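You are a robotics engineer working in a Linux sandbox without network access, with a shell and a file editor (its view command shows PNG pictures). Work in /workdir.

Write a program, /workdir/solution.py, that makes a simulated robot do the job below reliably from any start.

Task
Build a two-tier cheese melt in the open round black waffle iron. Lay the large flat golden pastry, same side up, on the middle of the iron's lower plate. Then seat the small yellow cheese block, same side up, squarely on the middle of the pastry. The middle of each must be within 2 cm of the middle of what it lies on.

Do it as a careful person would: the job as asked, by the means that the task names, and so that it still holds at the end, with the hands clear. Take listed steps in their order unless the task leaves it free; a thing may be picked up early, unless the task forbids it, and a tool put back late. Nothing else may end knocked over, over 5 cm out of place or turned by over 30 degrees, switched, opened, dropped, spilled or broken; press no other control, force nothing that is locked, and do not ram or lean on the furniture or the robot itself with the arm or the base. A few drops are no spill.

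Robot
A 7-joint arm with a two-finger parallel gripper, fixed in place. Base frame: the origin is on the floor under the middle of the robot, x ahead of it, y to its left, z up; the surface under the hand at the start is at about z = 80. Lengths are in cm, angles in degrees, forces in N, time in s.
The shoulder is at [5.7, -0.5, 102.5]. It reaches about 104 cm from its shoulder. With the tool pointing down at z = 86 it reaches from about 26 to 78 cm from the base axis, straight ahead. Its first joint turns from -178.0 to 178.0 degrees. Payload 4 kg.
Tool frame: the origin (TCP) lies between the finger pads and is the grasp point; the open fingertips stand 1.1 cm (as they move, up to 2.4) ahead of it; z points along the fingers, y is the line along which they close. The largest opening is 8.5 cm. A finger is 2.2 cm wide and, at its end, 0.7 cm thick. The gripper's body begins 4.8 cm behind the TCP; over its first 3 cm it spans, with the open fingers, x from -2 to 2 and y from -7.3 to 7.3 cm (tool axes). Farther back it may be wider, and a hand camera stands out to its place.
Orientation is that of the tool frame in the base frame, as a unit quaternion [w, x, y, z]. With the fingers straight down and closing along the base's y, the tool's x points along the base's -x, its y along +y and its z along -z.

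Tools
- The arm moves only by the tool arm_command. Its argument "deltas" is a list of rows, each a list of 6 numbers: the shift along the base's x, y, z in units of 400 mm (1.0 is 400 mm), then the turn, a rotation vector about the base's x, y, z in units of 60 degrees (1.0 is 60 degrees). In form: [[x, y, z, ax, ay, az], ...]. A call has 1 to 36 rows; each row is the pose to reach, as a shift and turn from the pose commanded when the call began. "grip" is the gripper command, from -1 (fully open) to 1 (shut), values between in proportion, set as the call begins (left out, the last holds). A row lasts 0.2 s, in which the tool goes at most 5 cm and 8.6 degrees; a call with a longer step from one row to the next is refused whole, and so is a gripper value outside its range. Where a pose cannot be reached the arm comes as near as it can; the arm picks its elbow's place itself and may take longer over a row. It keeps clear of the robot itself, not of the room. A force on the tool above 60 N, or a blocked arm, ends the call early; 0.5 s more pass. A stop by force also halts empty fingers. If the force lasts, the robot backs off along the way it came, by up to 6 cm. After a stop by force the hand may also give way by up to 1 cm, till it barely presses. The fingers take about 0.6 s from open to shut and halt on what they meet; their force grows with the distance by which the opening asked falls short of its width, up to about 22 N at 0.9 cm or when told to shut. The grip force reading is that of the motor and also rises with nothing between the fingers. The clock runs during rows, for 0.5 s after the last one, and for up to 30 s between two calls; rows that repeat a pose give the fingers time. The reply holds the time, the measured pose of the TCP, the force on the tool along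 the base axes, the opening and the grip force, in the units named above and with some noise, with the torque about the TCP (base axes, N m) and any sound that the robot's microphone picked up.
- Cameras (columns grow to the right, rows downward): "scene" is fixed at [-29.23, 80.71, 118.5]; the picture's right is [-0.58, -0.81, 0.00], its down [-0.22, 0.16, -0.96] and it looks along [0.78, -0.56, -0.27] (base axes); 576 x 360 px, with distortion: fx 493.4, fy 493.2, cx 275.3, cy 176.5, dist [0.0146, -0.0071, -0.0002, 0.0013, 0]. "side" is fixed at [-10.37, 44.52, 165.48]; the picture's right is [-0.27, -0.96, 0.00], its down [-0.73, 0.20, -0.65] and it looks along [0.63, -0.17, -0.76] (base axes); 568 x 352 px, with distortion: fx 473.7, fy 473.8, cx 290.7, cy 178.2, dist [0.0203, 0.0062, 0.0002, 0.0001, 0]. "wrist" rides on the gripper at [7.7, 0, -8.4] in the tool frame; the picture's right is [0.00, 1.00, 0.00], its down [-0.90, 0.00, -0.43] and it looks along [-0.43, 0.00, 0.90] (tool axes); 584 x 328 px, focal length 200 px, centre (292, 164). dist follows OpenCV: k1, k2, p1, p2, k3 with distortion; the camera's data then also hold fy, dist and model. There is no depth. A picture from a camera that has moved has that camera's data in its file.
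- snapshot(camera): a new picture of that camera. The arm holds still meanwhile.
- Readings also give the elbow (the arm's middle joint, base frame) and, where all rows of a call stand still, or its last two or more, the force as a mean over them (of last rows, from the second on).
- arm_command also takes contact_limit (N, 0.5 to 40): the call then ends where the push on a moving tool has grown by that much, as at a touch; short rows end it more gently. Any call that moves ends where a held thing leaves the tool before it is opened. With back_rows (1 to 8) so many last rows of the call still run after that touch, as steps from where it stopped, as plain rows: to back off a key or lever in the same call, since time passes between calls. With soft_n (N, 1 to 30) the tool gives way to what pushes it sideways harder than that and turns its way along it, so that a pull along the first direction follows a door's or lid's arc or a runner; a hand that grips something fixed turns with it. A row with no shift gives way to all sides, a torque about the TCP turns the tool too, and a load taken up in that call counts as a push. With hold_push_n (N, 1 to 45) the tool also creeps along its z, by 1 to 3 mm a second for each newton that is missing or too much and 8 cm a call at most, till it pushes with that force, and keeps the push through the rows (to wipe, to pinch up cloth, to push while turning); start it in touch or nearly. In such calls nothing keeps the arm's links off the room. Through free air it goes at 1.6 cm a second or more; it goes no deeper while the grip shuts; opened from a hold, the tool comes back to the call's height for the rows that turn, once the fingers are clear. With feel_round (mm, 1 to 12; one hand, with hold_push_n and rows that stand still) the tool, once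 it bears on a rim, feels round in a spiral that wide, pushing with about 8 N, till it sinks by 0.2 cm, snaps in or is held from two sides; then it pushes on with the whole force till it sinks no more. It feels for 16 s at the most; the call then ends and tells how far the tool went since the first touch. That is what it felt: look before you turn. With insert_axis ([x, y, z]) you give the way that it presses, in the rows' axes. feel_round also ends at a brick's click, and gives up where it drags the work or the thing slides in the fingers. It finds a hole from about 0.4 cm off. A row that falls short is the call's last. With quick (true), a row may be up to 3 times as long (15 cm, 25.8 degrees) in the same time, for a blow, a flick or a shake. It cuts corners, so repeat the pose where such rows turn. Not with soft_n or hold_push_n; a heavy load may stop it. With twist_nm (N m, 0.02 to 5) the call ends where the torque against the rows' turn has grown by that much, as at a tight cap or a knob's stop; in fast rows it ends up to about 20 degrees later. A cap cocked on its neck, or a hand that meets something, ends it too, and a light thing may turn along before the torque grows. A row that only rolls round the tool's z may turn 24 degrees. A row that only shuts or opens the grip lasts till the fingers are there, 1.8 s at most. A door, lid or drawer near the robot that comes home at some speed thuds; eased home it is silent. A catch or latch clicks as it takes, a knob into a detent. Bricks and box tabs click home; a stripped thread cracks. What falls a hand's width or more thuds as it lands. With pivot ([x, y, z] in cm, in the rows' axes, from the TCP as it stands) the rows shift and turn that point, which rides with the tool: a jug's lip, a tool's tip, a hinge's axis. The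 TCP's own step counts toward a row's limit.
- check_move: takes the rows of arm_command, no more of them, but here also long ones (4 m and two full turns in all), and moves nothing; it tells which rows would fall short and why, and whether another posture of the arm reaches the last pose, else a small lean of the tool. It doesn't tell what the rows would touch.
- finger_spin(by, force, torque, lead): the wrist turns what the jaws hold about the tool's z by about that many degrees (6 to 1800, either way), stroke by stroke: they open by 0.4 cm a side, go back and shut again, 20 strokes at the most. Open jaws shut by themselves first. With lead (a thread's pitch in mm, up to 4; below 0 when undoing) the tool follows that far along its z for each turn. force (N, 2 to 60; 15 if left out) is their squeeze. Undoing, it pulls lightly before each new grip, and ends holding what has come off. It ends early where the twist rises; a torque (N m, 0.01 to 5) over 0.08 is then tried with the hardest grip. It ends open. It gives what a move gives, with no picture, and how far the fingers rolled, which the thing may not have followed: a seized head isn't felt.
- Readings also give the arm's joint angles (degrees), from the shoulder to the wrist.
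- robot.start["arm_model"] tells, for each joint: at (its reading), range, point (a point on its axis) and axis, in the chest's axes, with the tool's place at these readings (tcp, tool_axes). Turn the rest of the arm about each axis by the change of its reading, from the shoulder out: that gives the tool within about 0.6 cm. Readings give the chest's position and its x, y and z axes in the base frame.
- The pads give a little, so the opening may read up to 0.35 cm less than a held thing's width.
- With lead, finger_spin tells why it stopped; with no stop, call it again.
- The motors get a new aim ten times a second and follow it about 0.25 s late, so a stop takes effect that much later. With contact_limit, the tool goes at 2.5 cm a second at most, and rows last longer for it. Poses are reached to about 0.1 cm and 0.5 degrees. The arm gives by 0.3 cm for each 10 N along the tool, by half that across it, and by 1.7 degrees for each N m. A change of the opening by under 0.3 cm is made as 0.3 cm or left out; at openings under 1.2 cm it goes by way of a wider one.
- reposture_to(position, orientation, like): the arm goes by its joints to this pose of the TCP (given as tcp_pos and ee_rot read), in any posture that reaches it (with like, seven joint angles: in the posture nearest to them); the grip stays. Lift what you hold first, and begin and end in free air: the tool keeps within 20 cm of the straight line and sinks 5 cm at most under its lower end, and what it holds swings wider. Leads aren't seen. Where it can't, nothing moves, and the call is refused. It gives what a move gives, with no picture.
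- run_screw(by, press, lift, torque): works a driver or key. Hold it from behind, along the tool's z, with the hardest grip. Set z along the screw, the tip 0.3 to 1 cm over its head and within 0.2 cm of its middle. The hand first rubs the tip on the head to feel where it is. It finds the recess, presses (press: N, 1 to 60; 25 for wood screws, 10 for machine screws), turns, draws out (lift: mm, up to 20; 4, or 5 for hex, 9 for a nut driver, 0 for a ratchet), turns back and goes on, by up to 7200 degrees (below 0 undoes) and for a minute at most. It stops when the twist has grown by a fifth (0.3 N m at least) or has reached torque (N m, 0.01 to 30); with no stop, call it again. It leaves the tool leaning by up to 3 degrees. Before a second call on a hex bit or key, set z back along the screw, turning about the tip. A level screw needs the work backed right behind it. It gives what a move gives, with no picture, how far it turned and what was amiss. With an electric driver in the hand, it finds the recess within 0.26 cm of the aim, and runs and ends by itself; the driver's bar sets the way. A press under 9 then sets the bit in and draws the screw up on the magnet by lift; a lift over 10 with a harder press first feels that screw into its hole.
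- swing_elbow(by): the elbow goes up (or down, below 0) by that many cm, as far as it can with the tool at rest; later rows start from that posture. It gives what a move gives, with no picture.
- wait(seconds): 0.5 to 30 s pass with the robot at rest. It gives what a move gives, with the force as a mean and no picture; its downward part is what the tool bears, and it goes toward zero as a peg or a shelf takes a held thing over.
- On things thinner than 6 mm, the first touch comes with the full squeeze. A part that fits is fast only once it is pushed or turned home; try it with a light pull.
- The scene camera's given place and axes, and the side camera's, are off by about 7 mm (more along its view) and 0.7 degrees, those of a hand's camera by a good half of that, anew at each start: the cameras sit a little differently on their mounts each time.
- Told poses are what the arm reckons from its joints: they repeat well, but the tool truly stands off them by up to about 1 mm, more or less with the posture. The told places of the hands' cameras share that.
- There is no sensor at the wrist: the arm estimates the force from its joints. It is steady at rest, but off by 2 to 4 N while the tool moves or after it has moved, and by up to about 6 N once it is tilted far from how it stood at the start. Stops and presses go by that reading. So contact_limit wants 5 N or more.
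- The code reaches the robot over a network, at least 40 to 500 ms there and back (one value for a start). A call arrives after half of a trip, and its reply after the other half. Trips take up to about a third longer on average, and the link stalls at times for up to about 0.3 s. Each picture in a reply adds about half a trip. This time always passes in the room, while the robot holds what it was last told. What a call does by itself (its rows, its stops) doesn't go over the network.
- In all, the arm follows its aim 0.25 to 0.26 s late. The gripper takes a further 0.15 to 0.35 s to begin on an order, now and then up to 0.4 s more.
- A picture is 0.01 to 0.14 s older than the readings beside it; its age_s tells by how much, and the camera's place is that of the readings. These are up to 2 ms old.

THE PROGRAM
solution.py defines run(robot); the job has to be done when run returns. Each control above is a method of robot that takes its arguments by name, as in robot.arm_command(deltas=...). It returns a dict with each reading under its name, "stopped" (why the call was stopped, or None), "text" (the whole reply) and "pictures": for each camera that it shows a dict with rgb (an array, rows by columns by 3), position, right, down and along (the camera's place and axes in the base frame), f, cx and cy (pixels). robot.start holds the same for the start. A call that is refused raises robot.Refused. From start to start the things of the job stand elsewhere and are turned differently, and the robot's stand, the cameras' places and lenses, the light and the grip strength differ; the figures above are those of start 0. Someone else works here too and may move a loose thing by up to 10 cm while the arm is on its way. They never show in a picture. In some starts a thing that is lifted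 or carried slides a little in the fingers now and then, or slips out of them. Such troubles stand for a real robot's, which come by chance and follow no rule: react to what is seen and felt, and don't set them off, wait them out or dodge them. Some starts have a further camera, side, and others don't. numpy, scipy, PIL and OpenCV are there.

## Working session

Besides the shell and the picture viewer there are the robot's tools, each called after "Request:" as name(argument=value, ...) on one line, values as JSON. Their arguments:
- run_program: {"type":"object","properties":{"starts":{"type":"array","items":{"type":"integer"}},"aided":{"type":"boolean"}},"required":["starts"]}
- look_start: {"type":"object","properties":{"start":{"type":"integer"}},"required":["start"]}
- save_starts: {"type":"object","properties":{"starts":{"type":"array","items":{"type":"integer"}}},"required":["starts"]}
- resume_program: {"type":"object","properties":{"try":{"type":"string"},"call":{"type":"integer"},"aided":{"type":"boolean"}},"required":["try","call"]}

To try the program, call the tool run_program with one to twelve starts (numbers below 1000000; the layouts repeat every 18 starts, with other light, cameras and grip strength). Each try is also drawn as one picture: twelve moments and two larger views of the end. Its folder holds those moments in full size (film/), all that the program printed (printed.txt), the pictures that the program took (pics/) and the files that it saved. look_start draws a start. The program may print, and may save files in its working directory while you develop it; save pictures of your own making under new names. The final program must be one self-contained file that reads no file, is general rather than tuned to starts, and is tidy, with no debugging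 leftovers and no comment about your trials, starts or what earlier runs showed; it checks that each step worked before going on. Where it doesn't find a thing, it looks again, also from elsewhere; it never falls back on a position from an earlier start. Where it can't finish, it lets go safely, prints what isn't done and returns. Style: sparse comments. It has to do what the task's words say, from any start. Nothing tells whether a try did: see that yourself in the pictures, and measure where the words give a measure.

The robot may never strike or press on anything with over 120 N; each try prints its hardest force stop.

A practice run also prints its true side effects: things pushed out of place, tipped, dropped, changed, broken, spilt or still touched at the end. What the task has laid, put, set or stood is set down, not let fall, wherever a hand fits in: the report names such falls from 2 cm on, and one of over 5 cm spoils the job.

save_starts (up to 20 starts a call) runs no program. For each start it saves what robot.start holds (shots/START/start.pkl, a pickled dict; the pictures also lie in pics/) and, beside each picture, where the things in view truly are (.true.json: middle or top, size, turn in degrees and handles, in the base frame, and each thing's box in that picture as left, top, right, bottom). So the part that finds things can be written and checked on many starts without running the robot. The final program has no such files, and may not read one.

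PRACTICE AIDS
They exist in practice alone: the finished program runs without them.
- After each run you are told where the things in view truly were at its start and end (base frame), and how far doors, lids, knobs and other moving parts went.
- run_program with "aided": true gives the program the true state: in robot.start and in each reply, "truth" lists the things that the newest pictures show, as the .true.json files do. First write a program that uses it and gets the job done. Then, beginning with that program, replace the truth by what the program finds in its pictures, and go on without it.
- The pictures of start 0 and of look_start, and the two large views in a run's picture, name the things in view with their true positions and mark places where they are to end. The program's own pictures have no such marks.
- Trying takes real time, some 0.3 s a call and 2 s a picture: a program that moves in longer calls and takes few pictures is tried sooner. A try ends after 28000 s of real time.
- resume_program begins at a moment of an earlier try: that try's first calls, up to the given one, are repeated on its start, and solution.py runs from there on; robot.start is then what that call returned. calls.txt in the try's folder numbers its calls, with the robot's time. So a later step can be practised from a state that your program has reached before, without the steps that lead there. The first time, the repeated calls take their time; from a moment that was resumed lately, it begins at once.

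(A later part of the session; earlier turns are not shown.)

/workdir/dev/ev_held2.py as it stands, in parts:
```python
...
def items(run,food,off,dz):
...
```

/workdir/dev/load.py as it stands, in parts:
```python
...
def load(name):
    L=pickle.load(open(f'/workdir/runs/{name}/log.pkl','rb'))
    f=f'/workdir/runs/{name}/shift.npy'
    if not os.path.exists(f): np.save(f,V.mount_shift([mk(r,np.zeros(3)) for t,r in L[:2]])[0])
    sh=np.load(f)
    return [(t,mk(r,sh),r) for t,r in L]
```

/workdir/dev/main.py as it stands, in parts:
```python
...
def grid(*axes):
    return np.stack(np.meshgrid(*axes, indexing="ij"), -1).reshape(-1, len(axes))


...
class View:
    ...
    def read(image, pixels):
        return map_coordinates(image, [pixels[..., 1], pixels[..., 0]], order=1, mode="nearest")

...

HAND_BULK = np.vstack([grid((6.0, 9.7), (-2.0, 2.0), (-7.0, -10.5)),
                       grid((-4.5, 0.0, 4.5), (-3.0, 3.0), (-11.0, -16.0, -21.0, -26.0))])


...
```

View /workdir/runs/033_start300/film.png

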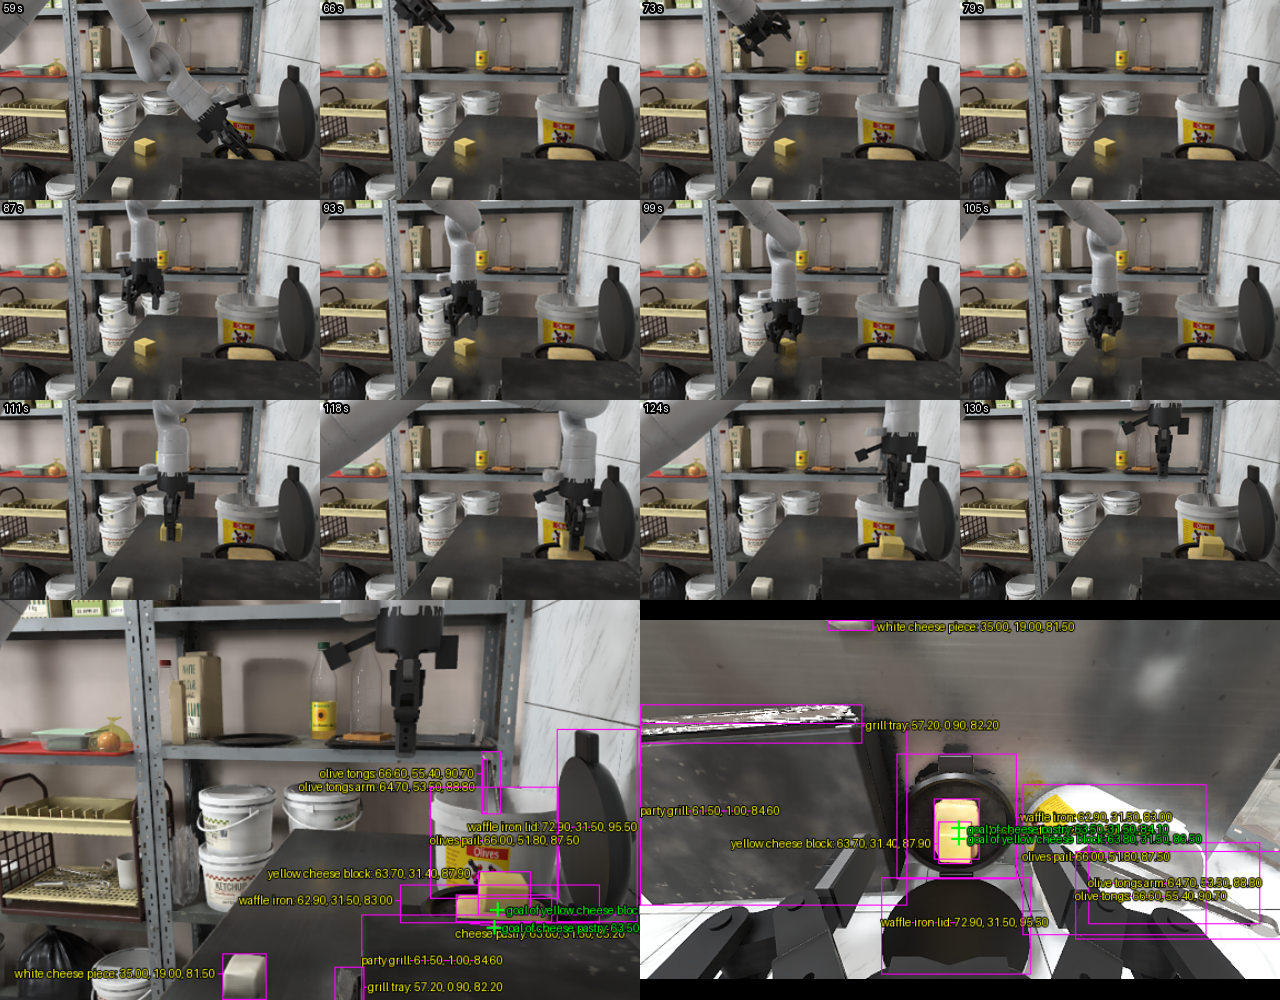

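```bash
cd /workdir; ls runs/033_start300/film; python3 - <<'EOF'
from PIL import Image
import glob
fs=sorted(glob.glob('/workdir/runs/033_start300/film/*'))
ims=[Image.open(f).convert('RGB') for f in (fs[8],fs[9],fs[10],fs[11])]
print([i.size for i in ims])
w,h=ims[0].size
out=Image.new('RGB',(2*w,2*h))
for k,i in enumerate(ims): out.paste(i.resize((w,h)),((k%2)*w,(k//2)*h))
out.save('/tmp/clear.png')
EOF
```

```text
00_59s.png
01_66s.png
02_73s.png
03_79s.png
04_87s.png
05_93s.png
06_99s.png
07_105s.png
08_111s.png
09_118s.png
10_124s.png
11_130s.png
[(640, 400), (640, 400), (640, 400), (640, 400)]
```

View /tmp/clear.png

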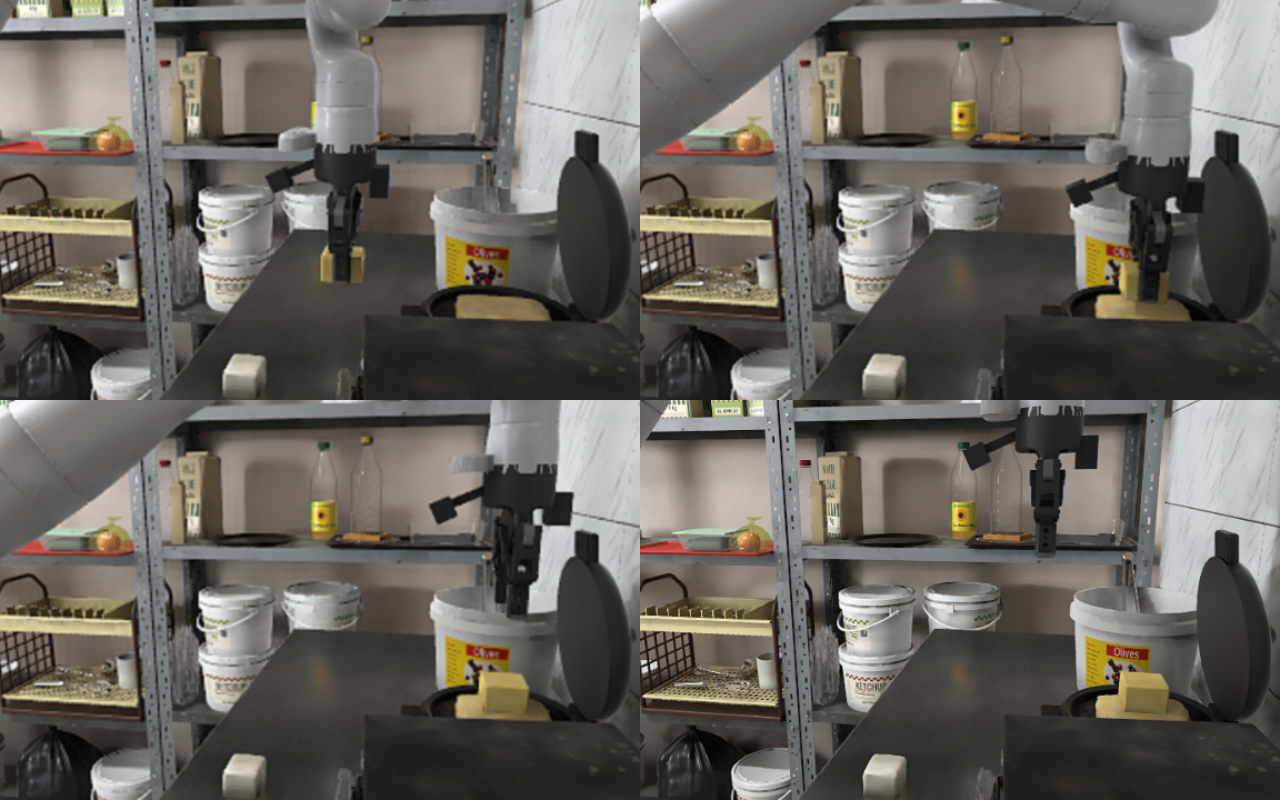

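```bash
cd /workdir; python3 - <<'EOF'
p='dev/main.py'; s=open(p).read()
s=s.replace('''HAND_BULK = np.vstack([grid((6.0, 9.7), (-2.0, 2.0), (-7.0, -10.5)),
''','''HAND_BULK = np.vstack([grid((6.0, 9.7), (-2.0, 2.0), (-7.0, -10.5)),
                       grid((-5.7,), (-2.0, 2.0), (-8.4, -12.0)),
''')
open(p,'w').write(s)
import ast,re,collections
t=ast.parse(s)
names=collections.Counter(re.findall(r'[A-Za-z_][A-Za-z_0-9]*', s))
defs=set()
for n in ast.walk(t):
    if isinstance(n,(ast.FunctionDef,ast.ClassDef)): defs.add(n.name)
    if isinstance(n,ast.Name) and isinstance(n.ctx,ast.Store): defs.add(n.id)
    if isinstance(n,ast.Attribute) and isinstance(n.ctx,ast.Store): defs.add(n.attr)
    if isinstance(n,ast.alias): defs.add(n.asname or n.name)
print('once:',[d for d in defs if names[d]<2])
for f in ast.walk(t):
    if isinstance(f,ast.FunctionDef):
        st={n.id for n in ast.walk(f) if isinstance(n,ast.Name) and isinstance(n.ctx,ast.Store)}|{a.arg for a in f.args.args}
        ld={n.id for n in ast.walk(f) if isinstance(n,ast.Name) and isinstance(n.ctx,ast.Load)}
        if st-ld-{'_','self'}: print(f.name, st-ld-{'_','self'})
for i,l in enumerate(s.split('\n'),1):
    if len(l)>120: print(i,len(l),l.strip()[:80])
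EOF
cat dev/main.py dev/wrap.py > solution.py
```

```text
once: ['run', 'width']
close_on {'width'}
176 121 across, lengthwise = (np.tanh(np.abs(view.read(view.grey, pixels + d) - view.rea
560 122 path += [Stance(start.tcp + k * (goal.tcp - start.tcp), start.yaw + k * angles[0
```

Request:
run_program(starts=[315,316,317,318,319,320,321,322,323,324,325,326])

```text
start 315: the program ran to its end; ended at 97 s after 75 calls; force stops 0; side effects: none; picture: runs/034_start315/film.png
truly, at the start (base frame, cm): cheese pastry middle [36.8, 72.6, 81.1], turned -90.0 degrees; waffle iron plate top [63.5, 26.5, 84.1], turned -90.0 degrees; yellow cheese block middle [34.7, 33.6, 81.7], turned -127.0 degrees; white cheese piece middle [35.0, 14.0, 81.5], turned -90.0 degrees
truly, at the end (base frame, cm): cheese pastry middle [63.5, 26.5, 85.2], turned 1.0 degrees; waffle iron plate top [63.5, 26.5, 84.1], turned -90.0 degrees; yellow cheese block middle [63.2, 26.2, 87.9], turned -88.0 degrees; waffle iron lid middle [72.9, 26.5, 95.5], turned to 84.0 degrees (shut 0.0, open 84.0); waffle iron middle [62.9, 26.5, 83.0], turned -90.0 degrees; olive tongs arm middle [64.7, 48.5, 88.8], turned to -0.0 degrees (shut 0.0, open 7.0); white cheese piece middle [35.0, 14.0, 81.5], turned -90.0 degrees; olives pail middle [66.0, 46.8, 87.5], turned -28.0 degrees; olive tongs middle [66.6, 50.4, 90.7], turned -85.0 degrees; party grill middle [61.5, -4.0, 84.6], turned -86.0 degrees; grill tray middle [57.2, -4.1, 82.2], slid to 0.0 (shut 0.0, open 19.0)
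truly, parts that move: olive tongs arm turns from 0 (shut) to 7 (open) degrees: -0 at the start, -0 to -0 on the way, -0 at the end; waffle iron lid turns from 0 (shut) to 84 (open) degrees: 84 at the start, 84 to 84 on the way, 84 at the end; grill tray slides from 0 (shut) to 190 (open) mm: 0 at the start, 0 to 0 on the way, 0 at the end; pail handle turns from 0 (shut) to 234 (open) degrees: -0 at the start, -0 to -0 on the way, -0 at the end
The pastry is in place.
The cheese block is in place.

start 316: the program ran to its end; ended at 96 s after 73 calls; force stops 0; side effects: none; picture: runs/034_start316/film.png
truly, at the start (base frame, cm): cheese pastry middle [52.2, 61.6, 81.1], turned -90.0 degrees; waffle iron plate top [63.5, 21.5, 84.1], turned -90.0 degrees; yellow cheese block middle [34.4, 28.0, 81.7], turned -97.0 degrees; white cheese piece middle [35.0, 9.0, 81.5], turned -90.0 degrees; olive tongs arm middle [64.7, 43.5, 88.8], turned to -0.0 degrees (shut 0.0, open 7.0)
truly, at the end (base frame, cm): cheese pastry middle [63.5, 21.5, 85.2], turned -179.0 degrees; waffle iron plate top [63.5, 21.5, 84.1], turned -90.0 degrees; yellow cheese block middle [63.3, 21.4, 87.9], turned -89.0 degrees; waffle iron lid middle [72.9, 21.5, 95.5], turned to 84.0 degrees (shut 0.0, open 84.0); waffle iron middle [62.9, 21.5, 83.0], turned -90.0 degrees; olive tongs arm middle [64.7, 43.5, 88.8], turned to -0.0 degrees (shut 0.0, open 7.0); olives pail middle [66.0, 41.8, 87.5], turned -28.0 degrees; white cheese piece middle [35.0, 9.0, 81.5], turned -90.0 degrees; olive tongs middle [66.6, 45.4, 90.7], turned -85.0 degrees; party grill middle [61.5, -9.0, 84.6], turned -86.0 degrees; grill tray middle [57.2, -9.1, 82.2], slid to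 0.0 (shut 0.0, open 19.0)
truly, parts that move: olive tongs arm turns from 0 (shut) to 7 (open) degrees: -0 at the start, -0 to -0 on the way, -0 at the end; waffle iron lid turns from 0 (shut) to 84 (open) degrees: 84 at the start, 84 to 84 on the way, 84 at the end; grill tray slides from 0 (shut) to 190 (open) mm: 0 at the start, 0 to 0 on the way, 0 at the end
The pastry is in place.
The cheese block is in place.

start 317: the program ran to its end; ended at 102 s after 68 calls; force stops 0; side effects: none; picture: runs/034_start317/film.png
truly, at the start (base frame, cm): cheese pastry middle [32.7, 43.1, 81.1], turned -90.0 degrees; waffle iron plate top [58.5, 26.5, 84.1], turned -90.0 degrees; yellow cheese block middle [35.1, 31.5, 81.7], turned 132.0 degrees; waffle iron lid middle [67.9, 26.5, 95.5], turned to 84.0 degrees (shut 0.0, open 84.0); waffle iron middle [57.9, 26.5, 83.0], turned -90.0 degrees; white cheese piece middle [30.0, 14.0, 81.5], turned -90.0 degrees; party grill middle [56.5, -4.0, 84.6], turned -86.0 degrees; grill tray middle [52.2, -4.1, 82.2], slid to 0.0 (shut 0.0, open 19.0); olive tongs arm middle [59.7, 48.5, 88.8], turned to -0.0 degrees (shut 0.0, open 7.0); olives pail middle [61.0, 46.8, 87.5], turned -28.0 degrees; olive tongs middle [61.6, 50.4, 90.7], turned -85.0 degrees
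truly, at the end (base frame, cm): cheese pastry middle [58.7, 26.5, 85.2], turned 1.0 degrees; waffle iron plate top [58.5, 26.5, 84.1], turned -90.0 degrees; yellow cheese block middle [58.5, 26.7, 87.9], turned -177.0 degrees; waffle iron lid middle [67.9, 26.5, 95.5], turned to 84.0 degrees (shut 0.0, open 84.0); waffle iron middle [57.9, 26.5, 83.0], turned -90.0 degrees; olive tongs arm middle [59.7, 48.5, 88.8], turned to -0.0 degrees (shut 0.0, open 7.0); olives pail middle [61.0, 46.8, 87.5], turned -28.0 degrees; white cheese piece middle [30.0, 14.0, 81.5], turned -90.0 degrees; olive tongs middle [61.6, 50.4, 90.7], turned -85.0 degrees; party grill middle [56.5, -4.0, 84.6], turned -86.0 degrees; grill tray middle [52.2, -4.1, 82.2], slid to 0.0 (shut 0.0, open 19.0)
truly, parts that move: waffle iron lid turns from 0 (shut) to 84 (open) degrees: 84 at the start, 84 to 84 on the way, 84 at the end; grill tray slides from 0 (shut) to 190 (open) mm: 0 at the start, 0 to 0 on the way, 0 at the end; olive tongs arm turns from 0 (shut) to 7 (open) degrees: -0 at the start, -0 to -0 on the way, -0 at the end
The pastry is in place.
The cheese block is in place.

start 318: the program ran to its end; ended at 99 s after 81 calls; force stops 0; side effects: none; picture: runs/034_start318/film.png
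truly, at the start (base frame, cm): cheese pastry middle [45.4, 74.8, 81.1], turned -90.0 degrees; waffle iron plate top [63.5, 31.5, 84.1], turned -90.0 degrees; yellow cheese block middle [35.6, 41.7, 81.7], turned 145.0 degrees; white cheese piece middle [35.0, 19.0, 81.5], turned -90.0 degrees; waffle iron middle [62.8, 31.5, 83.0], turned -90.0 degrees; olive tongs arm middle [64.7, 53.5, 88.8], turned to -0.0 degrees (shut 0.0, open 7.0)
truly, at the end (base frame, cm): cheese pastry middle [63.5, 31.5, 85.2], turned -179.0 degrees; waffle iron plate top [63.5, 31.5, 84.1], turned -90.0 degrees; yellow cheese block middle [63.2, 31.4, 87.9], turned -179.0 degrees; waffle iron lid middle [72.9, 31.5, 95.5], turned to 84.0 degrees (shut 0.0, open 84.0); waffle iron middle [62.8, 31.5, 83.0], turned -90.0 degrees; olive tongs arm middle [64.7, 53.5, 88.8], turned to -0.0 degrees (shut 0.0, open 7.0); olives pail middle [66.0, 51.8, 87.5], turned -28.0 degrees; white cheese piece middle [35.0, 19.0, 81.5], turned -90.0 degrees; olive tongs middle [66.6, 55.4, 90.7], turned -85.0 degrees; party grill middle [61.5, 1.0, 84.6], turned -86.0 degrees; grill tray middle [57.2, 1.0, 82.2], slid to 0.0 (shut 0.0, open 19.0)
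truly, parts that move: olive tongs arm turns from 0 (shut) to 7 (open) degrees: -0 at the start, -0 to -0 on the way, -0 at the end; waffle iron lid turns from 0 (shut) to 84 (open) degrees: 84 at the start, 84 to 84 on the way, 84 at the end; grill tray slides from 0 (shut) to 190 (open) mm: 0 at the start, 0 to 0 on the way, 0 at the end; pail handle turns from 0 (shut) to 234 (open) degrees: -0 at the start, -0 to -0 on the way, -0 at the end; tongs arm turns from 0 (shut) to 15 (open) degrees: -0 at the start, -0 to -0 on the way, -0 at the end
The pastry is in place.
The cheese block is in place.

start 319: the program ran to its end; ended at 106 s after 69 calls; force stops 0; side effects: none; picture: runs/034_start319/film.png
truly, at the start (base frame, cm): cheese pastry middle [30.6, 69.4, 81.1], turned -90.0 degrees; waffle iron plate top [58.5, 26.5, 84.1], turned -90.0 degrees; yellow cheese block middle [31.8, 33.1, 81.7], turned -34.0 degrees; waffle iron lid middle [67.9, 26.5, 95.5], turned to 84.0 degrees (shut 0.0, open 84.0); waffle iron middle [57.9, 26.5, 83.0], turned -90.0 degrees; olive tongs arm middle [59.7, 48.5, 88.8], turned to -0.0 degrees (shut 0.0, open 7.0); white cheese piece middle [30.0, 14.0, 81.5], turned -90.0 degrees; olives pail middle [61.0, 46.8, 87.5], turned -28.0 degrees; olive tongs middle [61.6, 50.4, 90.7], turned -85.0 degrees; party grill middle [56.5, -4.0, 84.6], turned -86.0 degrees; grill tray middle [52.2, -4.1, 82.2], slid to 0.0 (shut 0.0, open 19.0)
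truly, at the end (base frame, cm): cheese pastry middle [58.5, 26.6, 85.2], turned -179.0 degrees; waffle iron plate top [58.5, 26.5, 84.1], turned -90.0 degrees; yellow cheese block middle [58.4, 26.5, 87.9], turned 2.0 degrees; waffle iron lid middle [67.9, 26.5, 95.5], turned to 84.0 degrees (shut 0.0, open 84.0); waffle iron middle [57.9, 26.5, 83.0], turned -90.0 degrees; olive tongs arm middle [59.7, 48.5, 88.8], turned to -0.0 degrees (shut 0.0, open 7.0); olives pail middle [61.0, 46.8, 87.5], turned -28.0 degrees; white cheese piece middle [30.0, 14.0, 81.5], turned -90.0 degrees; olive tongs middle [61.6, 50.4, 90.7], turned -85.0 degrees; party grill middle [56.5, -4.0, 84.6], turned -86.0 degrees; grill tray middle [52.2, -4.1, 82.2], slid to 0.0 (shut 0.0, open 19.0)
truly, parts that move: waffle iron lid turns from 0 (shut) to 84 (open) degrees: 84 at the start, 84 to 84 on the way, 84 at the end; olive tongs arm turns from 0 (shut) to 7 (open) degrees: -0 at the start, -0 to -0 on the way, -0 at the end; grill tray slides from 0 (shut) to 190 (open) mm: 0 at the start, 0 to 0 on the way, 0 at the end
The pastry is in place.
The cheese block is in place.

start 320: the program ran to its end; ended at 98 s after 74 calls; force stops 0; side effects: none; picture: runs/034_start320/film.png
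truly, at the start (base frame, cm): cheese pastry middle [39.8, 69.9, 81.1], turned -90.0 degrees; waffle iron plate top [58.5, 26.5, 84.1], turned -90.0 degrees; yellow cheese block middle [27.9, 35.3, 81.7], turned -60.0 degrees; white cheese piece middle [30.0, 14.0, 81.5], turned -90.0 degrees; waffle iron lid middle [67.9, 26.5, 95.5], turned to 84.0 degrees (shut 0.0, open 84.0); waffle iron middle [57.9, 26.5, 83.0], turned -90.0 degrees; olive tongs arm middle [59.7, 48.5, 88.8], turned to -0.0 degrees (shut 0.0, open 7.0); olive tongs middle [61.6, 50.4, 90.7], turned -85.0 degrees; olives pail middle [61.0, 46.8, 87.5], turned -28.0 degrees
truly, at the end (base frame, cm): cheese pastry middle [58.3, 26.5, 85.2], turned -179.0 degrees; waffle iron plate top [58.5, 26.5, 84.1], turned -90.0 degrees; yellow cheese block middle [58.3, 26.6, 87.9], turned 1.0 degrees; waffle iron lid middle [67.9, 26.5, 95.5], turned to 84.0 degrees (shut 0.0, open 84.0); waffle iron middle [57.9, 26.5, 83.0], turned -90.0 degrees; olive tongs arm middle [59.7, 48.5, 88.8], turned to -0.0 degrees (shut 0.0, open 7.0); olives pail middle [61.0, 46.8, 87.5], turned -28.0 degrees; white cheese piece middle [30.0, 14.0, 81.5], turned -90.0 degrees; olive tongs middle [61.6, 50.4, 90.7], turned -85.0 degrees; party grill middle [56.5, -4.0, 84.6], turned -86.0 degrees; grill tray middle [52.2, -4.1, 82.2], slid to 0.0 (shut 0.0, open 19.0)
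truly, parts that move: waffle iron lid turns from 0 (shut) to 84 (open) degrees: 84 at the start, 84 to 84 on the way, 84 at the end; olive tongs arm turns from 0 (shut) to 7 (open) degrees: -0 at the start, -0 to -0 on the way, -0 at the end; grill tray slides from 0 (shut) to 190 (open) mm: 0 at the start, 0 to 0 on the way, 0 at the end; pail handle turns from 0 (shut) to 234 (open) degrees: -0 at the start, -0 to -0 on the way, -0 at the end; tongs arm turns from 0 (shut) to 15 (open) degrees: -0 at the start, -0 to -0 on the way, -0 at the end
The pastry is in place.
The cheese block is in place.

start 321: the program ran to its end; ended at 90 s after 68 calls; force stops 0; side effects: none; picture: runs/034_start321/film.png
truly, at the start (base frame, cm): cheese pastry middle [34.7, 64.3, 81.1], turned -90.0 degrees; waffle iron plate top [58.5, 26.5, 84.1], turned -90.0 degrees; yellow cheese block middle [25.4, 34.2, 81.7], turned 164.0 degrees; party grill middle [56.5, -4.0, 84.6], turned -86.0 degrees; grill tray middle [52.2, -4.1, 82.2], slid to 0.0 (shut 0.0, open 19.0); waffle iron lid middle [67.9, 26.5, 95.5], turned to 84.0 degrees (shut 0.0, open 84.0); white cheese piece middle [30.0, 14.0, 81.5], turned -90.0 degrees; waffle iron middle [57.9, 26.5, 83.0], turned -90.0 degrees
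truly, at the end (base frame, cm): cheese pastry middle [58.7, 26.6, 85.2], turned 2.0 degrees; waffle iron plate top [58.5, 26.5, 84.1], turned -90.0 degrees; yellow cheese block middle [58.5, 26.7, 87.9], turned -178.0 degrees; waffle iron lid middle [67.9, 26.5, 95.5], turned to 84.0 degrees (shut 0.0, open 84.0); waffle iron middle [57.9, 26.5, 83.0], turned -90.0 degrees; olive tongs arm middle [59.7, 48.5, 88.8], turned to -0.0 degrees (shut 0.0, open 7.0); white cheese piece middle [30.0, 14.0, 81.5], turned -90.0 degrees; olives pail middle [61.0, 46.8, 87.5], turned -28.0 degrees; olive tongs middle [61.6, 50.4, 90.7], turned -85.0 degrees; party grill middle [56.5, -4.0, 84.6], turned -86.0 degrees; grill tray middle [52.2, -4.1, 82.2], slid to 0.0 (shut 0.0, open 19.0)
truly, parts that move: grill tray slides from 0 (shut) to 190 (open) mm: 0 at the start, 0 to 0 on the way, 0 at the end; waffle iron lid turns from 0 (shut) to 84 (open) degrees: 84 at the start, 84 to 84 on the way, 84 at the end; olive tongs arm turns from 0 (shut) to 7 (open) degrees: -0 at the start, -0 to -0 on the way, -0 at the end
The pastry is in place.
The cheese block is in place.

start 322: the program ran to its end; ended at 12 s after 5 calls; force stops 0; side effects: none; picture: runs/034_start322/film.png
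truly, at the start (base frame, cm): cheese pastry middle [43.0, 50.9, 81.1], turned -90.0 degrees; waffle iron plate top [63.5, 26.5, 84.1], turned -90.0 degrees; yellow cheese block middle [41.9, 16.9, 81.7], turned -56.0 degrees; white cheese piece middle [35.0, 14.0, 81.5], turned -90.0 degrees; party grill middle [61.5, -4.0, 84.6], turned -86.0 degrees; grill tray middle [57.2, -4.1, 82.2], slid to 0.0 (shut 0.0, open 19.0)
truly, at the end (base frame, cm): cheese pastry middle [43.0, 50.9, 81.1], turned -90.0 degrees; waffle iron plate top [63.5, 26.5, 84.1], turned -90.0 degrees; yellow cheese block middle [41.9, 16.9, 81.7], turned -56.0 degrees
truly, parts that move: grill tray slides from 0 (shut) to 190 (open) mm: 0 at the start, 0 to 0 on the way, 0 at the end; waffle iron lid turns from 0 (shut) to 84 (open) degrees: 84 at the start, 84 to 84 on the way, 84 at the end
Stopped: it found no way there; nothing moved.
The pastry is NOT in place.
The cheese block is NOT in place.

start 323: the program ran to its end; ended at 94 s after 71 calls; force stops 0; side effects: none; picture: runs/034_start323/film.png
truly, at the start (base frame, cm): cheese pastry middle [37.9, 76.4, 81.1], turned -90.0 degrees; waffle iron plate top [63.5, 31.5, 84.1], turned -90.0 degrees; yellow cheese block middle [42.8, 37.6, 81.7], turned -147.0 degrees; white cheese piece middle [35.0, 19.0, 81.5], turned -90.0 degrees
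truly, at the end (base frame, cm): cheese pastry middle [63.4, 31.4, 85.2], turned -180.0 degrees; waffle iron plate top [63.5, 31.5, 84.1], turned -90.0 degrees; yellow cheese block middle [63.1, 31.4, 87.9], turned -179.0 degrees; waffle iron lid middle [72.9, 31.5, 95.5], turned to 84.0 degrees (shut 0.0, open 84.0); waffle iron middle [62.9, 31.5, 83.0], turned -90.0 degrees; olive tongs arm middle [64.7, 53.5, 88.8], turned to -0.0 degrees (shut 0.0, open 7.0); olives pail middle [66.0, 51.8, 87.5], turned -28.0 degrees; white cheese piece middle [35.0, 19.0, 81.5], turned -90.0 degrees; olive tongs middle [66.6, 55.4, 90.7], turned -85.0 degrees; party grill middle [61.5, 1.0, 84.6], turned -86.0 degrees; grill tray middle [57.2, 0.9, 82.2], slid to 0.0 (shut 0.0, open 19.0)
truly, parts that move: waffle iron lid turns from 0 (shut) to 84 (open) degrees: 84 at the start, 84 to 84 on the way, 84 at the end; olive tongs arm turns from 0 (shut) to 7 (open) degrees: -0 at the start, -0 to -0 on the way, -0 at the end; grill tray slides from 0 (shut) to 190 (open) mm: 0 at the start, 0 to 0 on the way, 0 at the end; pail handle turns from 0 (shut) to 234 (open) degrees: -0 at the start, -0 to -0 on the way, -0 at the end
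The pastry is in place.
The cheese block is in place.

start 324: the program ran to its end; ended at 100 s after 73 calls; force stops 0; side effects: none; picture: runs/034_start324/film.png
truly, at the start (base frame, cm): cheese pastry middle [42.9, 62.6, 81.1], turned -90.0 degrees; waffle iron plate top [58.5, 26.5, 84.1], turned -90.0 degrees; yellow cheese block middle [34.9, 22.7, 81.7], turned -2.0 degrees; white cheese piece middle [30.0, 14.0, 81.5], turned -90.0 degrees
truly, at the end (base frame, cm): cheese pastry middle [58.5, 26.5, 85.2], turned -179.0 degrees; waffle iron plate top [58.5, 26.5, 84.1], turned -90.0 degrees; yellow cheese block middle [58.3, 26.5, 87.9], turned 1.0 degrees; waffle iron lid middle [67.9, 26.5, 95.5], turned to 84.0 degrees (shut 0.0, open 84.0); waffle iron middle [57.9, 26.5, 83.0], turned -90.0 degrees; olive tongs arm middle [59.7, 48.5, 88.8], turned to -0.0 degrees (shut 0.0, open 7.0); white cheese piece middle [30.0, 14.0, 81.5], turned -90.0 degrees; olives pail middle [61.0, 46.8, 87.5], turned -28.0 degrees; olive tongs middle [61.6, 50.4, 90.7], turned -85.0 degrees; party grill middle [56.5, -4.0, 84.6], turned -86.0 degrees; grill tray middle [52.2, -4.1, 82.2], slid to 0.0 (shut 0.0, open 19.0)
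truly, parts that move: olive tongs arm turns from 0 (shut) to 7 (open) degrees: -0 at the start, -0 to -0 on the way, -0 at the end; waffle iron lid turns from 0 (shut) to 84 (open) degrees: 84 at the start, 84 to 84 on the way, 84 at the end; grill tray slides from 0 (shut) to 190 (open) mm: 0 at the start, 0 to 0 on the way, 0 at the end
The pastry is in place.
The cheese block is in place.

start 325: the program ran to its end; ended at 104 s after 73 calls; force stops 0; side effects: none; picture: runs/034_start325/film.png
truly, at the start (base frame, cm): cheese pastry middle [33.0, 70.9, 81.1], turned -90.0 degrees; waffle iron plate top [63.5, 26.5, 84.1], turned -90.0 degrees; yellow cheese block middle [36.6, 35.1, 81.7], turned 14.0 degrees
truly, at the end (base frame, cm): cheese pastry middle [63.3, 26.4, 85.2], turned -179.0 degrees; waffle iron plate top [63.5, 26.5, 84.1], turned -90.0 degrees; yellow cheese block middle [63.1, 26.4, 87.9], turned 1.0 degrees; waffle iron lid middle [72.9, 26.5, 95.5], turned to 84.0 degrees (shut 0.0, open 84.0); waffle iron middle [62.9, 26.5, 83.0], turned -90.0 degrees; olive tongs arm middle [64.7, 48.5, 88.8], turned to -0.0 degrees (shut 0.0, open 7.0); olives pail middle [66.0, 46.8, 87.5], turned -28.0 degrees; white cheese piece middle [35.0, 14.0, 81.5], turned -90.0 degrees; olive tongs middle [66.6, 50.4, 90.7], turned -85.0 degrees; party grill middle [61.5, -4.0, 84.6], turned -86.0 degrees; grill tray middle [57.2, -4.1, 82.2], slid to 0.0 (shut 0.0, open 19.0)
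truly, parts that move: olive tongs arm turns from 0 (shut) to 7 (open) degrees: -0 at the start, -0 to -0 on the way, -0 at the end; waffle iron lid turns from 0 (shut) to 84 (open) degrees: 84 at the start, 84 to 84 on the way, 84 at the end; grill tray slides from 0 (shut) to 190 (open) mm: 0 at the start, 0 to 0 on the way, 0 at the end; pail handle turns from 0 (shut) to 234 (open) degrees: -0 at the start, -0 to -0 on the way, -0 at the end
The pastry is in place.
The cheese block is in place.

start 326: the program ran to its end; ended at 81 s after 70 calls; force stops 0; side effects: none; picture: runs/034_start326/film.png
truly, at the start (base frame, cm): cheese pastry middle [45.0, 49.3, 81.1], turned -90.0 degrees; waffle iron plate top [63.5, 26.5, 84.1], turned -90.0 degrees; yellow cheese block middle [32.9, 27.9, 81.7], turned -115.0 degrees; white cheese piece middle [35.0, 14.0, 81.5], turned -90.0 degrees; waffle iron middle [62.9, 26.5, 83.0], turned -90.0 degrees; olive tongs arm middle [64.7, 48.5, 88.8], turned to -0.0 degrees (shut 0.0, open 7.0); waffle iron lid middle [72.9, 26.5, 95.5], turned to 84.0 degrees (shut 0.0, open 84.0); olives pail middle [66.0, 46.8, 87.5], turned -28.0 degrees; olive tongs middle [66.6, 50.4, 90.7], turned -85.0 degrees
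truly, at the end (base frame, cm): cheese pastry middle [63.7, 26.5, 85.2], turned 2.0 degrees; waffle iron plate top [63.5, 26.5, 84.1], turned -90.0 degrees; yellow cheese block middle [63.5, 26.5, 87.9], turned -88.0 degrees; waffle iron lid middle [72.9, 26.5, 95.5], turned to 84.0 degrees (shut 0.0, open 84.0); waffle iron middle [62.9, 26.5, 83.0], turned -90.0 degrees; olive tongs arm middle [64.7, 48.5, 88.8], turned to -0.0 degrees (shut 0.0, open 7.0); white cheese piece middle [35.0, 14.0, 81.5], turned -90.0 degrees; olives pail middle [66.0, 46.8, 87.5], turned -28.0 degrees; olive tongs middle [66.6, 50.4, 90.7], turned -85.0 degrees; party grill middle [61.5, -4.0, 84.6], turned -86.0 degrees; grill tray middle [57.2, -4.1, 82.2], slid to 0.0 (shut 0.0, open 19.0)
truly, parts that move: olive tongs arm turns from 0 (shut) to 7 (open) degrees: -0 at the start, -0 to -0 on the way, -0 at the end; waffle iron lid turns from 0 (shut) to 84 (open) degrees: 84 at the start, 84 to 84 on the way, 84 at the end; grill tray slides from 0 (shut) to 190 (open) mm: 0 at the start, 0 to 0 on the way, 0 at the end
The pastry is in place.
The cheese block is in place.
```

```bash
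cd /workdir; cat runs/034_start322/log.txt; cat runs/034_start322/calls.txt; grep -c untwist runs/034_*/log.txt; python3 - <<'EOF'
import pickle,glob,numpy as np
np.set_printoptions(precision=1, suppress=True, linewidth=170)
L=pickle.load(open('runs/034_start322/log.pkl','rb'))
for t,r in L: print(t,r['tcp_pos'],r['ee_rot'],r['joint angles'],r['elbow'],r['chest position'])
print(L[0][1]['arm_model'])
seen={}
for f in sorted(glob.glob('shots/*/start.pkl'))+sorted(glob.glob('runs/*/log.pkl')):
    s=pickle.load(open(f,'rb'))
    if isinstance(s,list): s=s[0][1]
    if 'arm_model' not in s: continue
    j=np.array(s['joint angles'])
    seen[f]=(np.array(s['tcp_pos']),j,np.array(s['elbow']),np.array(s['ee_rot']))
J=np.array([v[1] for v in seen.values()]); print(len(J),J.min(0),J.max(0))
for f,v in seen.items():
    j=v[1]
    if j[5]<0 or abs(j).max()>160 or abs(j[2])>60: print(f,*v)
EOF
```

```text
travel 2.5 [33.84, 28.3, 115.28] F [1.0, -0.1, 0.8] o 8.51 0.0 j7 -175.6  REACH
travel 3.4 [33.8, 28.47, 115.27] F [1.5, 0.1, 0.7] o 8.51 0.0 j7 -175.4  REACH
untwist 11.0 [10.62, 22.82, 119.55] F [1.4, -0.1, 0.2] o 8.51 0.1 j7 -98.7  
grip 12.3 [10.63, 22.81, 119.55] F [1.5, -0.2, 0.3] o 8.51 0.1 j7 -98.7  
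1 2.5 s arm_command
2 3.4 s arm_command
3 11.0 s reposture_to
4 12.3 s arm_command
runs/034_start315/log.txt:0
runs/034_start316/log.txt:0
runs/034_start317/log.txt:0
runs/034_start318/log.txt:0
runs/034_start319/log.txt:0
runs/034_start320/log.txt:0
runs/034_start321/log.txt:0
runs/034_start322/log.txt:1
runs/034_start323/log.txt:0
runs/034_start324/log.txt:0
runs/034_start325/log.txt:0
runs/034_start326/log.txt:0
start [37.71, -0.64, 112.75] [0.001, 0.0, 1.0, -0.001] [-114.1, -28.1, -72.0, 89.8, -26.9, 98.4, -140.0] [13.39, 19.0, 139.29] [-0.0, 0.0, 102.5]
{'at': [-114.12, -28.06, -72.04, 89.82, -26.91, 98.38, -140.0], 'range': [[-175.0, 175.0], [-126.0, 126.0], [-175.0, 175.0], [2.0, 145.0], [-175.0, 175.0], [-117.0, 117.0], [-175.0, 175.0]], 'point': [[6.0, 0.0, -12.84], [5.51, 0.22, 0.0], [8.97, 9.51, 18.56], [13.41, 18.95, 36.84], [29.6, 6.11, 39.64], [37.64, -0.61, 41.2], [37.68, -0.61, 24.46]], 'axis': [[0.0, 0.0, 1.0], [0.9127, -0.4086, 0.0], [-0.1922, -0.4294, -0.8824], [0.6244, 0.6402, -0.4475], [-0.7577, 0.6356, -0.1478], [0.6427, 0.7661, 0.0001], [-0.0017, 0.0013, 1.0]], 'slides': [False, False, False, False, False, False, False], 'tcp': [37.7, -0.63, 10.25], 'tool_axes': [[-1.0, -0.0002, -0.0017], [-0.0002, 1.0, -0.0013], [0.0017, -0.0013, -1.0]]}
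187 [-114.1  -30.6  -98.4   49.2  -84.2  -35.8 -141.6] [133.1  63.9  95.  101.2  39.6  99.9 155.3]
shots/0/start.pkl [ 47.6   9.7 104.3] [-29.3  32.2 -70.6  85.6  30.3  83.6 138.2] [ 24.6 -11.6 138.4] [0. 0. 1. 0.]
shots/12/start.pkl [ 45.8   4.6 109.3] [-37.8  23.8 -67.1  82.6  21.9  87.8 151.7] [ 18.4 -10.8 141.2] [ 0.  0.  1. -0.]
shots/13/start.pkl [ 45.    9.1 111.4] [-30.7  23.5 -67.4  79.   21.6  91.5 145.7] [ 19.5  -9.1 141.3] [-0.  0.  1.  0.]
shots/200/start.pkl [ 42.6   1.8 108.7] [-51.4  37.9 -98.4  89.2  37.6  95.8 135.2] [ 20.8 -20.6 136.1] [0. 0. 1. 0.]
shots/205/start.pkl [ 37.6  -0.1 112.5] [-112.6  -27.6  -72.5   90.3  -26.4   97.7 -141.6] [ 12.8  18.9 139.5] [ 0.  0.  1. -0.]
shots/206/start.pkl [ 48.9   9.2 104. ] [-27.3  31.9 -65.7  83.7  29.   82.8 141.3] [ 24.9 -10.8 138.5] [0. 0. 1. 0.]
shots/215/start.pkl [ 41.6   7.7 113.5] [-42.9  29.1 -91.8  81.4  29.5  98.4 135.6] [ 19.7 -14.4 139.6] [0. 0. 1. 0.]
shots/222/start.pkl [ 45.5   5.4 107.7] [-41.4  37.  -89.6  85.6  37.2  93.2 134.4] [ 23.8 -17.3 136.5] [0. 0. 1. 0.]
shots/225/start.pkl [ 45.5   6.6 107.5] [-35.5  24.7 -67.9  85.6  23.   85.  147.6] [ 19.3 -10.7 140.9] [ 0. -0.  1. -0.]
shots/226/start.pkl [ 45.8   3.5 103.9] [-41.5  28.3 -71.2  90.9  27.1  80.4 147.7] [ 19.9 -13.6 139.8] [0. 0. 1. 0.]
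shots/234/start.pkl [ 44.5  11.7 104.4] [-28.   26.4 -67.3  90.   24.6  80.1 138.6] [ 21.6  -9.4 140.4] [ 0. -0.  1.  0.]
shots/238/start.pkl [ 45.9  -2.2 112. ] [  50.7   32.    95.    81.4  -32.4   99.9 -140.8] [ 21.4  16.9 137.8] [ 0. -0.  1. -0.]
shots/240/start.pkl [ 45.9   2.4 108.9] [-41.7  24.4 -68.4  83.3  22.6  87.4 154.2] [ 17.9 -11.9 141. ] [ 0. -0.  1.  0.]
shots/252/start.pkl [ 45.8   4.6 112.5] [133.1 -30.6  91.6  80.2  30.9  97.5 143.3] [ 21.1 -14.4 139. ] [0. 0. 1. 0.]
shots/262/start.pkl [ 41.9   9.4 112.1] [-39.4  25.5 -83.6  82.9  25.4  93.7 138.3] [ 18.9 -12.  140.7] [ 0. -0.  1.  0.]
shots/277/start.pkl [ 44.2   7.5 106.7] [-39.9  36.2 -89.7  88.6  36.3  90.9 130.7] [ 23.9 -16.5 136.8] [0. 0. 1. 0.]
shots/278/start.pkl [ 50.6   4.7 104.7] [-35.4  40.4 -79.9  80.8  39.6  90.5 138.9] [ 27.2 -16.4 134.9] [0. 0. 1. 0.]
shots/32/start.pkl [ 44.4  11.7 103.1] [-28.   27.5 -67.8  91.7  25.9  78.4 137.1] [ 22.2  -9.7 140.1] [0. 0. 1. 0.]
shots/33/start.pkl [ 45.2   8.5 108.2] [-34.3  27.  -73.1  84.2  25.8  87.6 142. ] [ 20.8 -11.3 140.2] [0. 0. 1. 0.]
shots/35/start.pkl [ 36.1  10.3 113.9] [120.4 -20.7  75.6  90.3  20.2  94.9 136.1] [ 14.1 -11.8 142. ] [-0. -0.  1. -0.]
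shots/8/start.pkl [ 45.    1.7 105.3] [-48.3  37.1 -88.9  90.4  37.1  89.  138.9] [ 21.7 -19.3 136.4] [0. 0. 1. 0.]
runs/003_start0/log.pkl [ 47.6   9.7 104.3] [-29.3  32.2 -70.6  85.6  30.3  83.6 138.2] [ 24.6 -11.6 138.4] [0. 0. 1. 0.]
runs/004_start0/log.pkl [ 47.6   9.7 104.3] [-29.3  32.2 -70.6  85.6  30.3  83.6 138.2] [ 24.6 -11.6 138.4] [0. 0. 1. 0.]
runs/005_start0/log.pkl [ 47.6   9.7 104.3] [-29.3  32.2 -70.6  85.6  30.3  83.6 138.2] [ 24.6 -11.6 138.4] [0. 0. 1. 0.]
runs/005_start12/log.pkl [ 45.8   4.6 109.3] [-37.8  23.8 -67.1  82.6  21.9  87.8 151.7] [ 18.4 -10.8 141.2] [ 0.  0.  1. -0.]
runs/008_start12/log.pkl [ 45.8   4.6 109.3] [-37.8  23.8 -67.1  82.6  21.9  87.8 151.7] [ 18.4 -10.8 141.2] [ 0.  0.  1. -0.]
runs/008_start13/log.pkl [ 45.    9.1 111.4] [-30.7  23.5 -67.4  79.   21.6  91.5 145.7] [ 19.5  -9.1 141.3] [-0.  0.  1.  0.]
runs/009_start0/log.pkl [ 47.6   9.7 104.3] [-29.3  32.2 -70.6  85.6  30.3  83.6 138.2] [ 24.6 -11.6 138.4] [0. 0. 1. 0.]
runs/030_start304/log.pkl [ 47.8   4.5 108.8] [-38.9  35.  -82.   80.   34.7  93.5 141. ] [ 23.7 -15.7 137.3] [0. 0. 1. 0.]
runs/031_start312/log.pkl [ 45.6   6.4 108.2] [-39.6  35.2 -86.7  84.3  35.2  92.7 135.5] [ 23.5 -16.  137.2] [0. 0. 1. 0.]
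runs/031_start313/log.pkl [ 45.8   5.  106.8] [-38.3  25.5 -68.9  86.7  24.   84.1 148.9] [ 19.2 -11.6 140.7] [ 0.  0.  1. -0.]
runs/032_start300/log.pkl [62.9 31.6 86.4] [ 35.6  43.6 -10.6 101.2 -84.2 -35.8  54.5] [ 29.8  16.4 133. ] [ 0.   0.9 -0.   0.4]
runs/033_start300/log.pkl [62.9 31.6 86.4] [ 35.6  43.6 -10.6 101.2 -84.2 -35.8  54.5] [ 29.8  16.4 133. ] [ 0.   0.9 -0.   0.4]
runs/034_start321/log.pkl [ 45.9   5.9 109.8] [-39.5  34.5 -86.5  81.3  34.6  95.2 137.3] [ 23.3 -15.7 137.5] [0. 0. 1. 0.]
runs/034_start322/log.pkl [ 37.7  -0.6 112.8] [-114.1  -28.1  -72.    89.8  -26.9   98.4 -140. ] [ 13.4  19.  139.3] [ 0.  0.  1. -0.]
```

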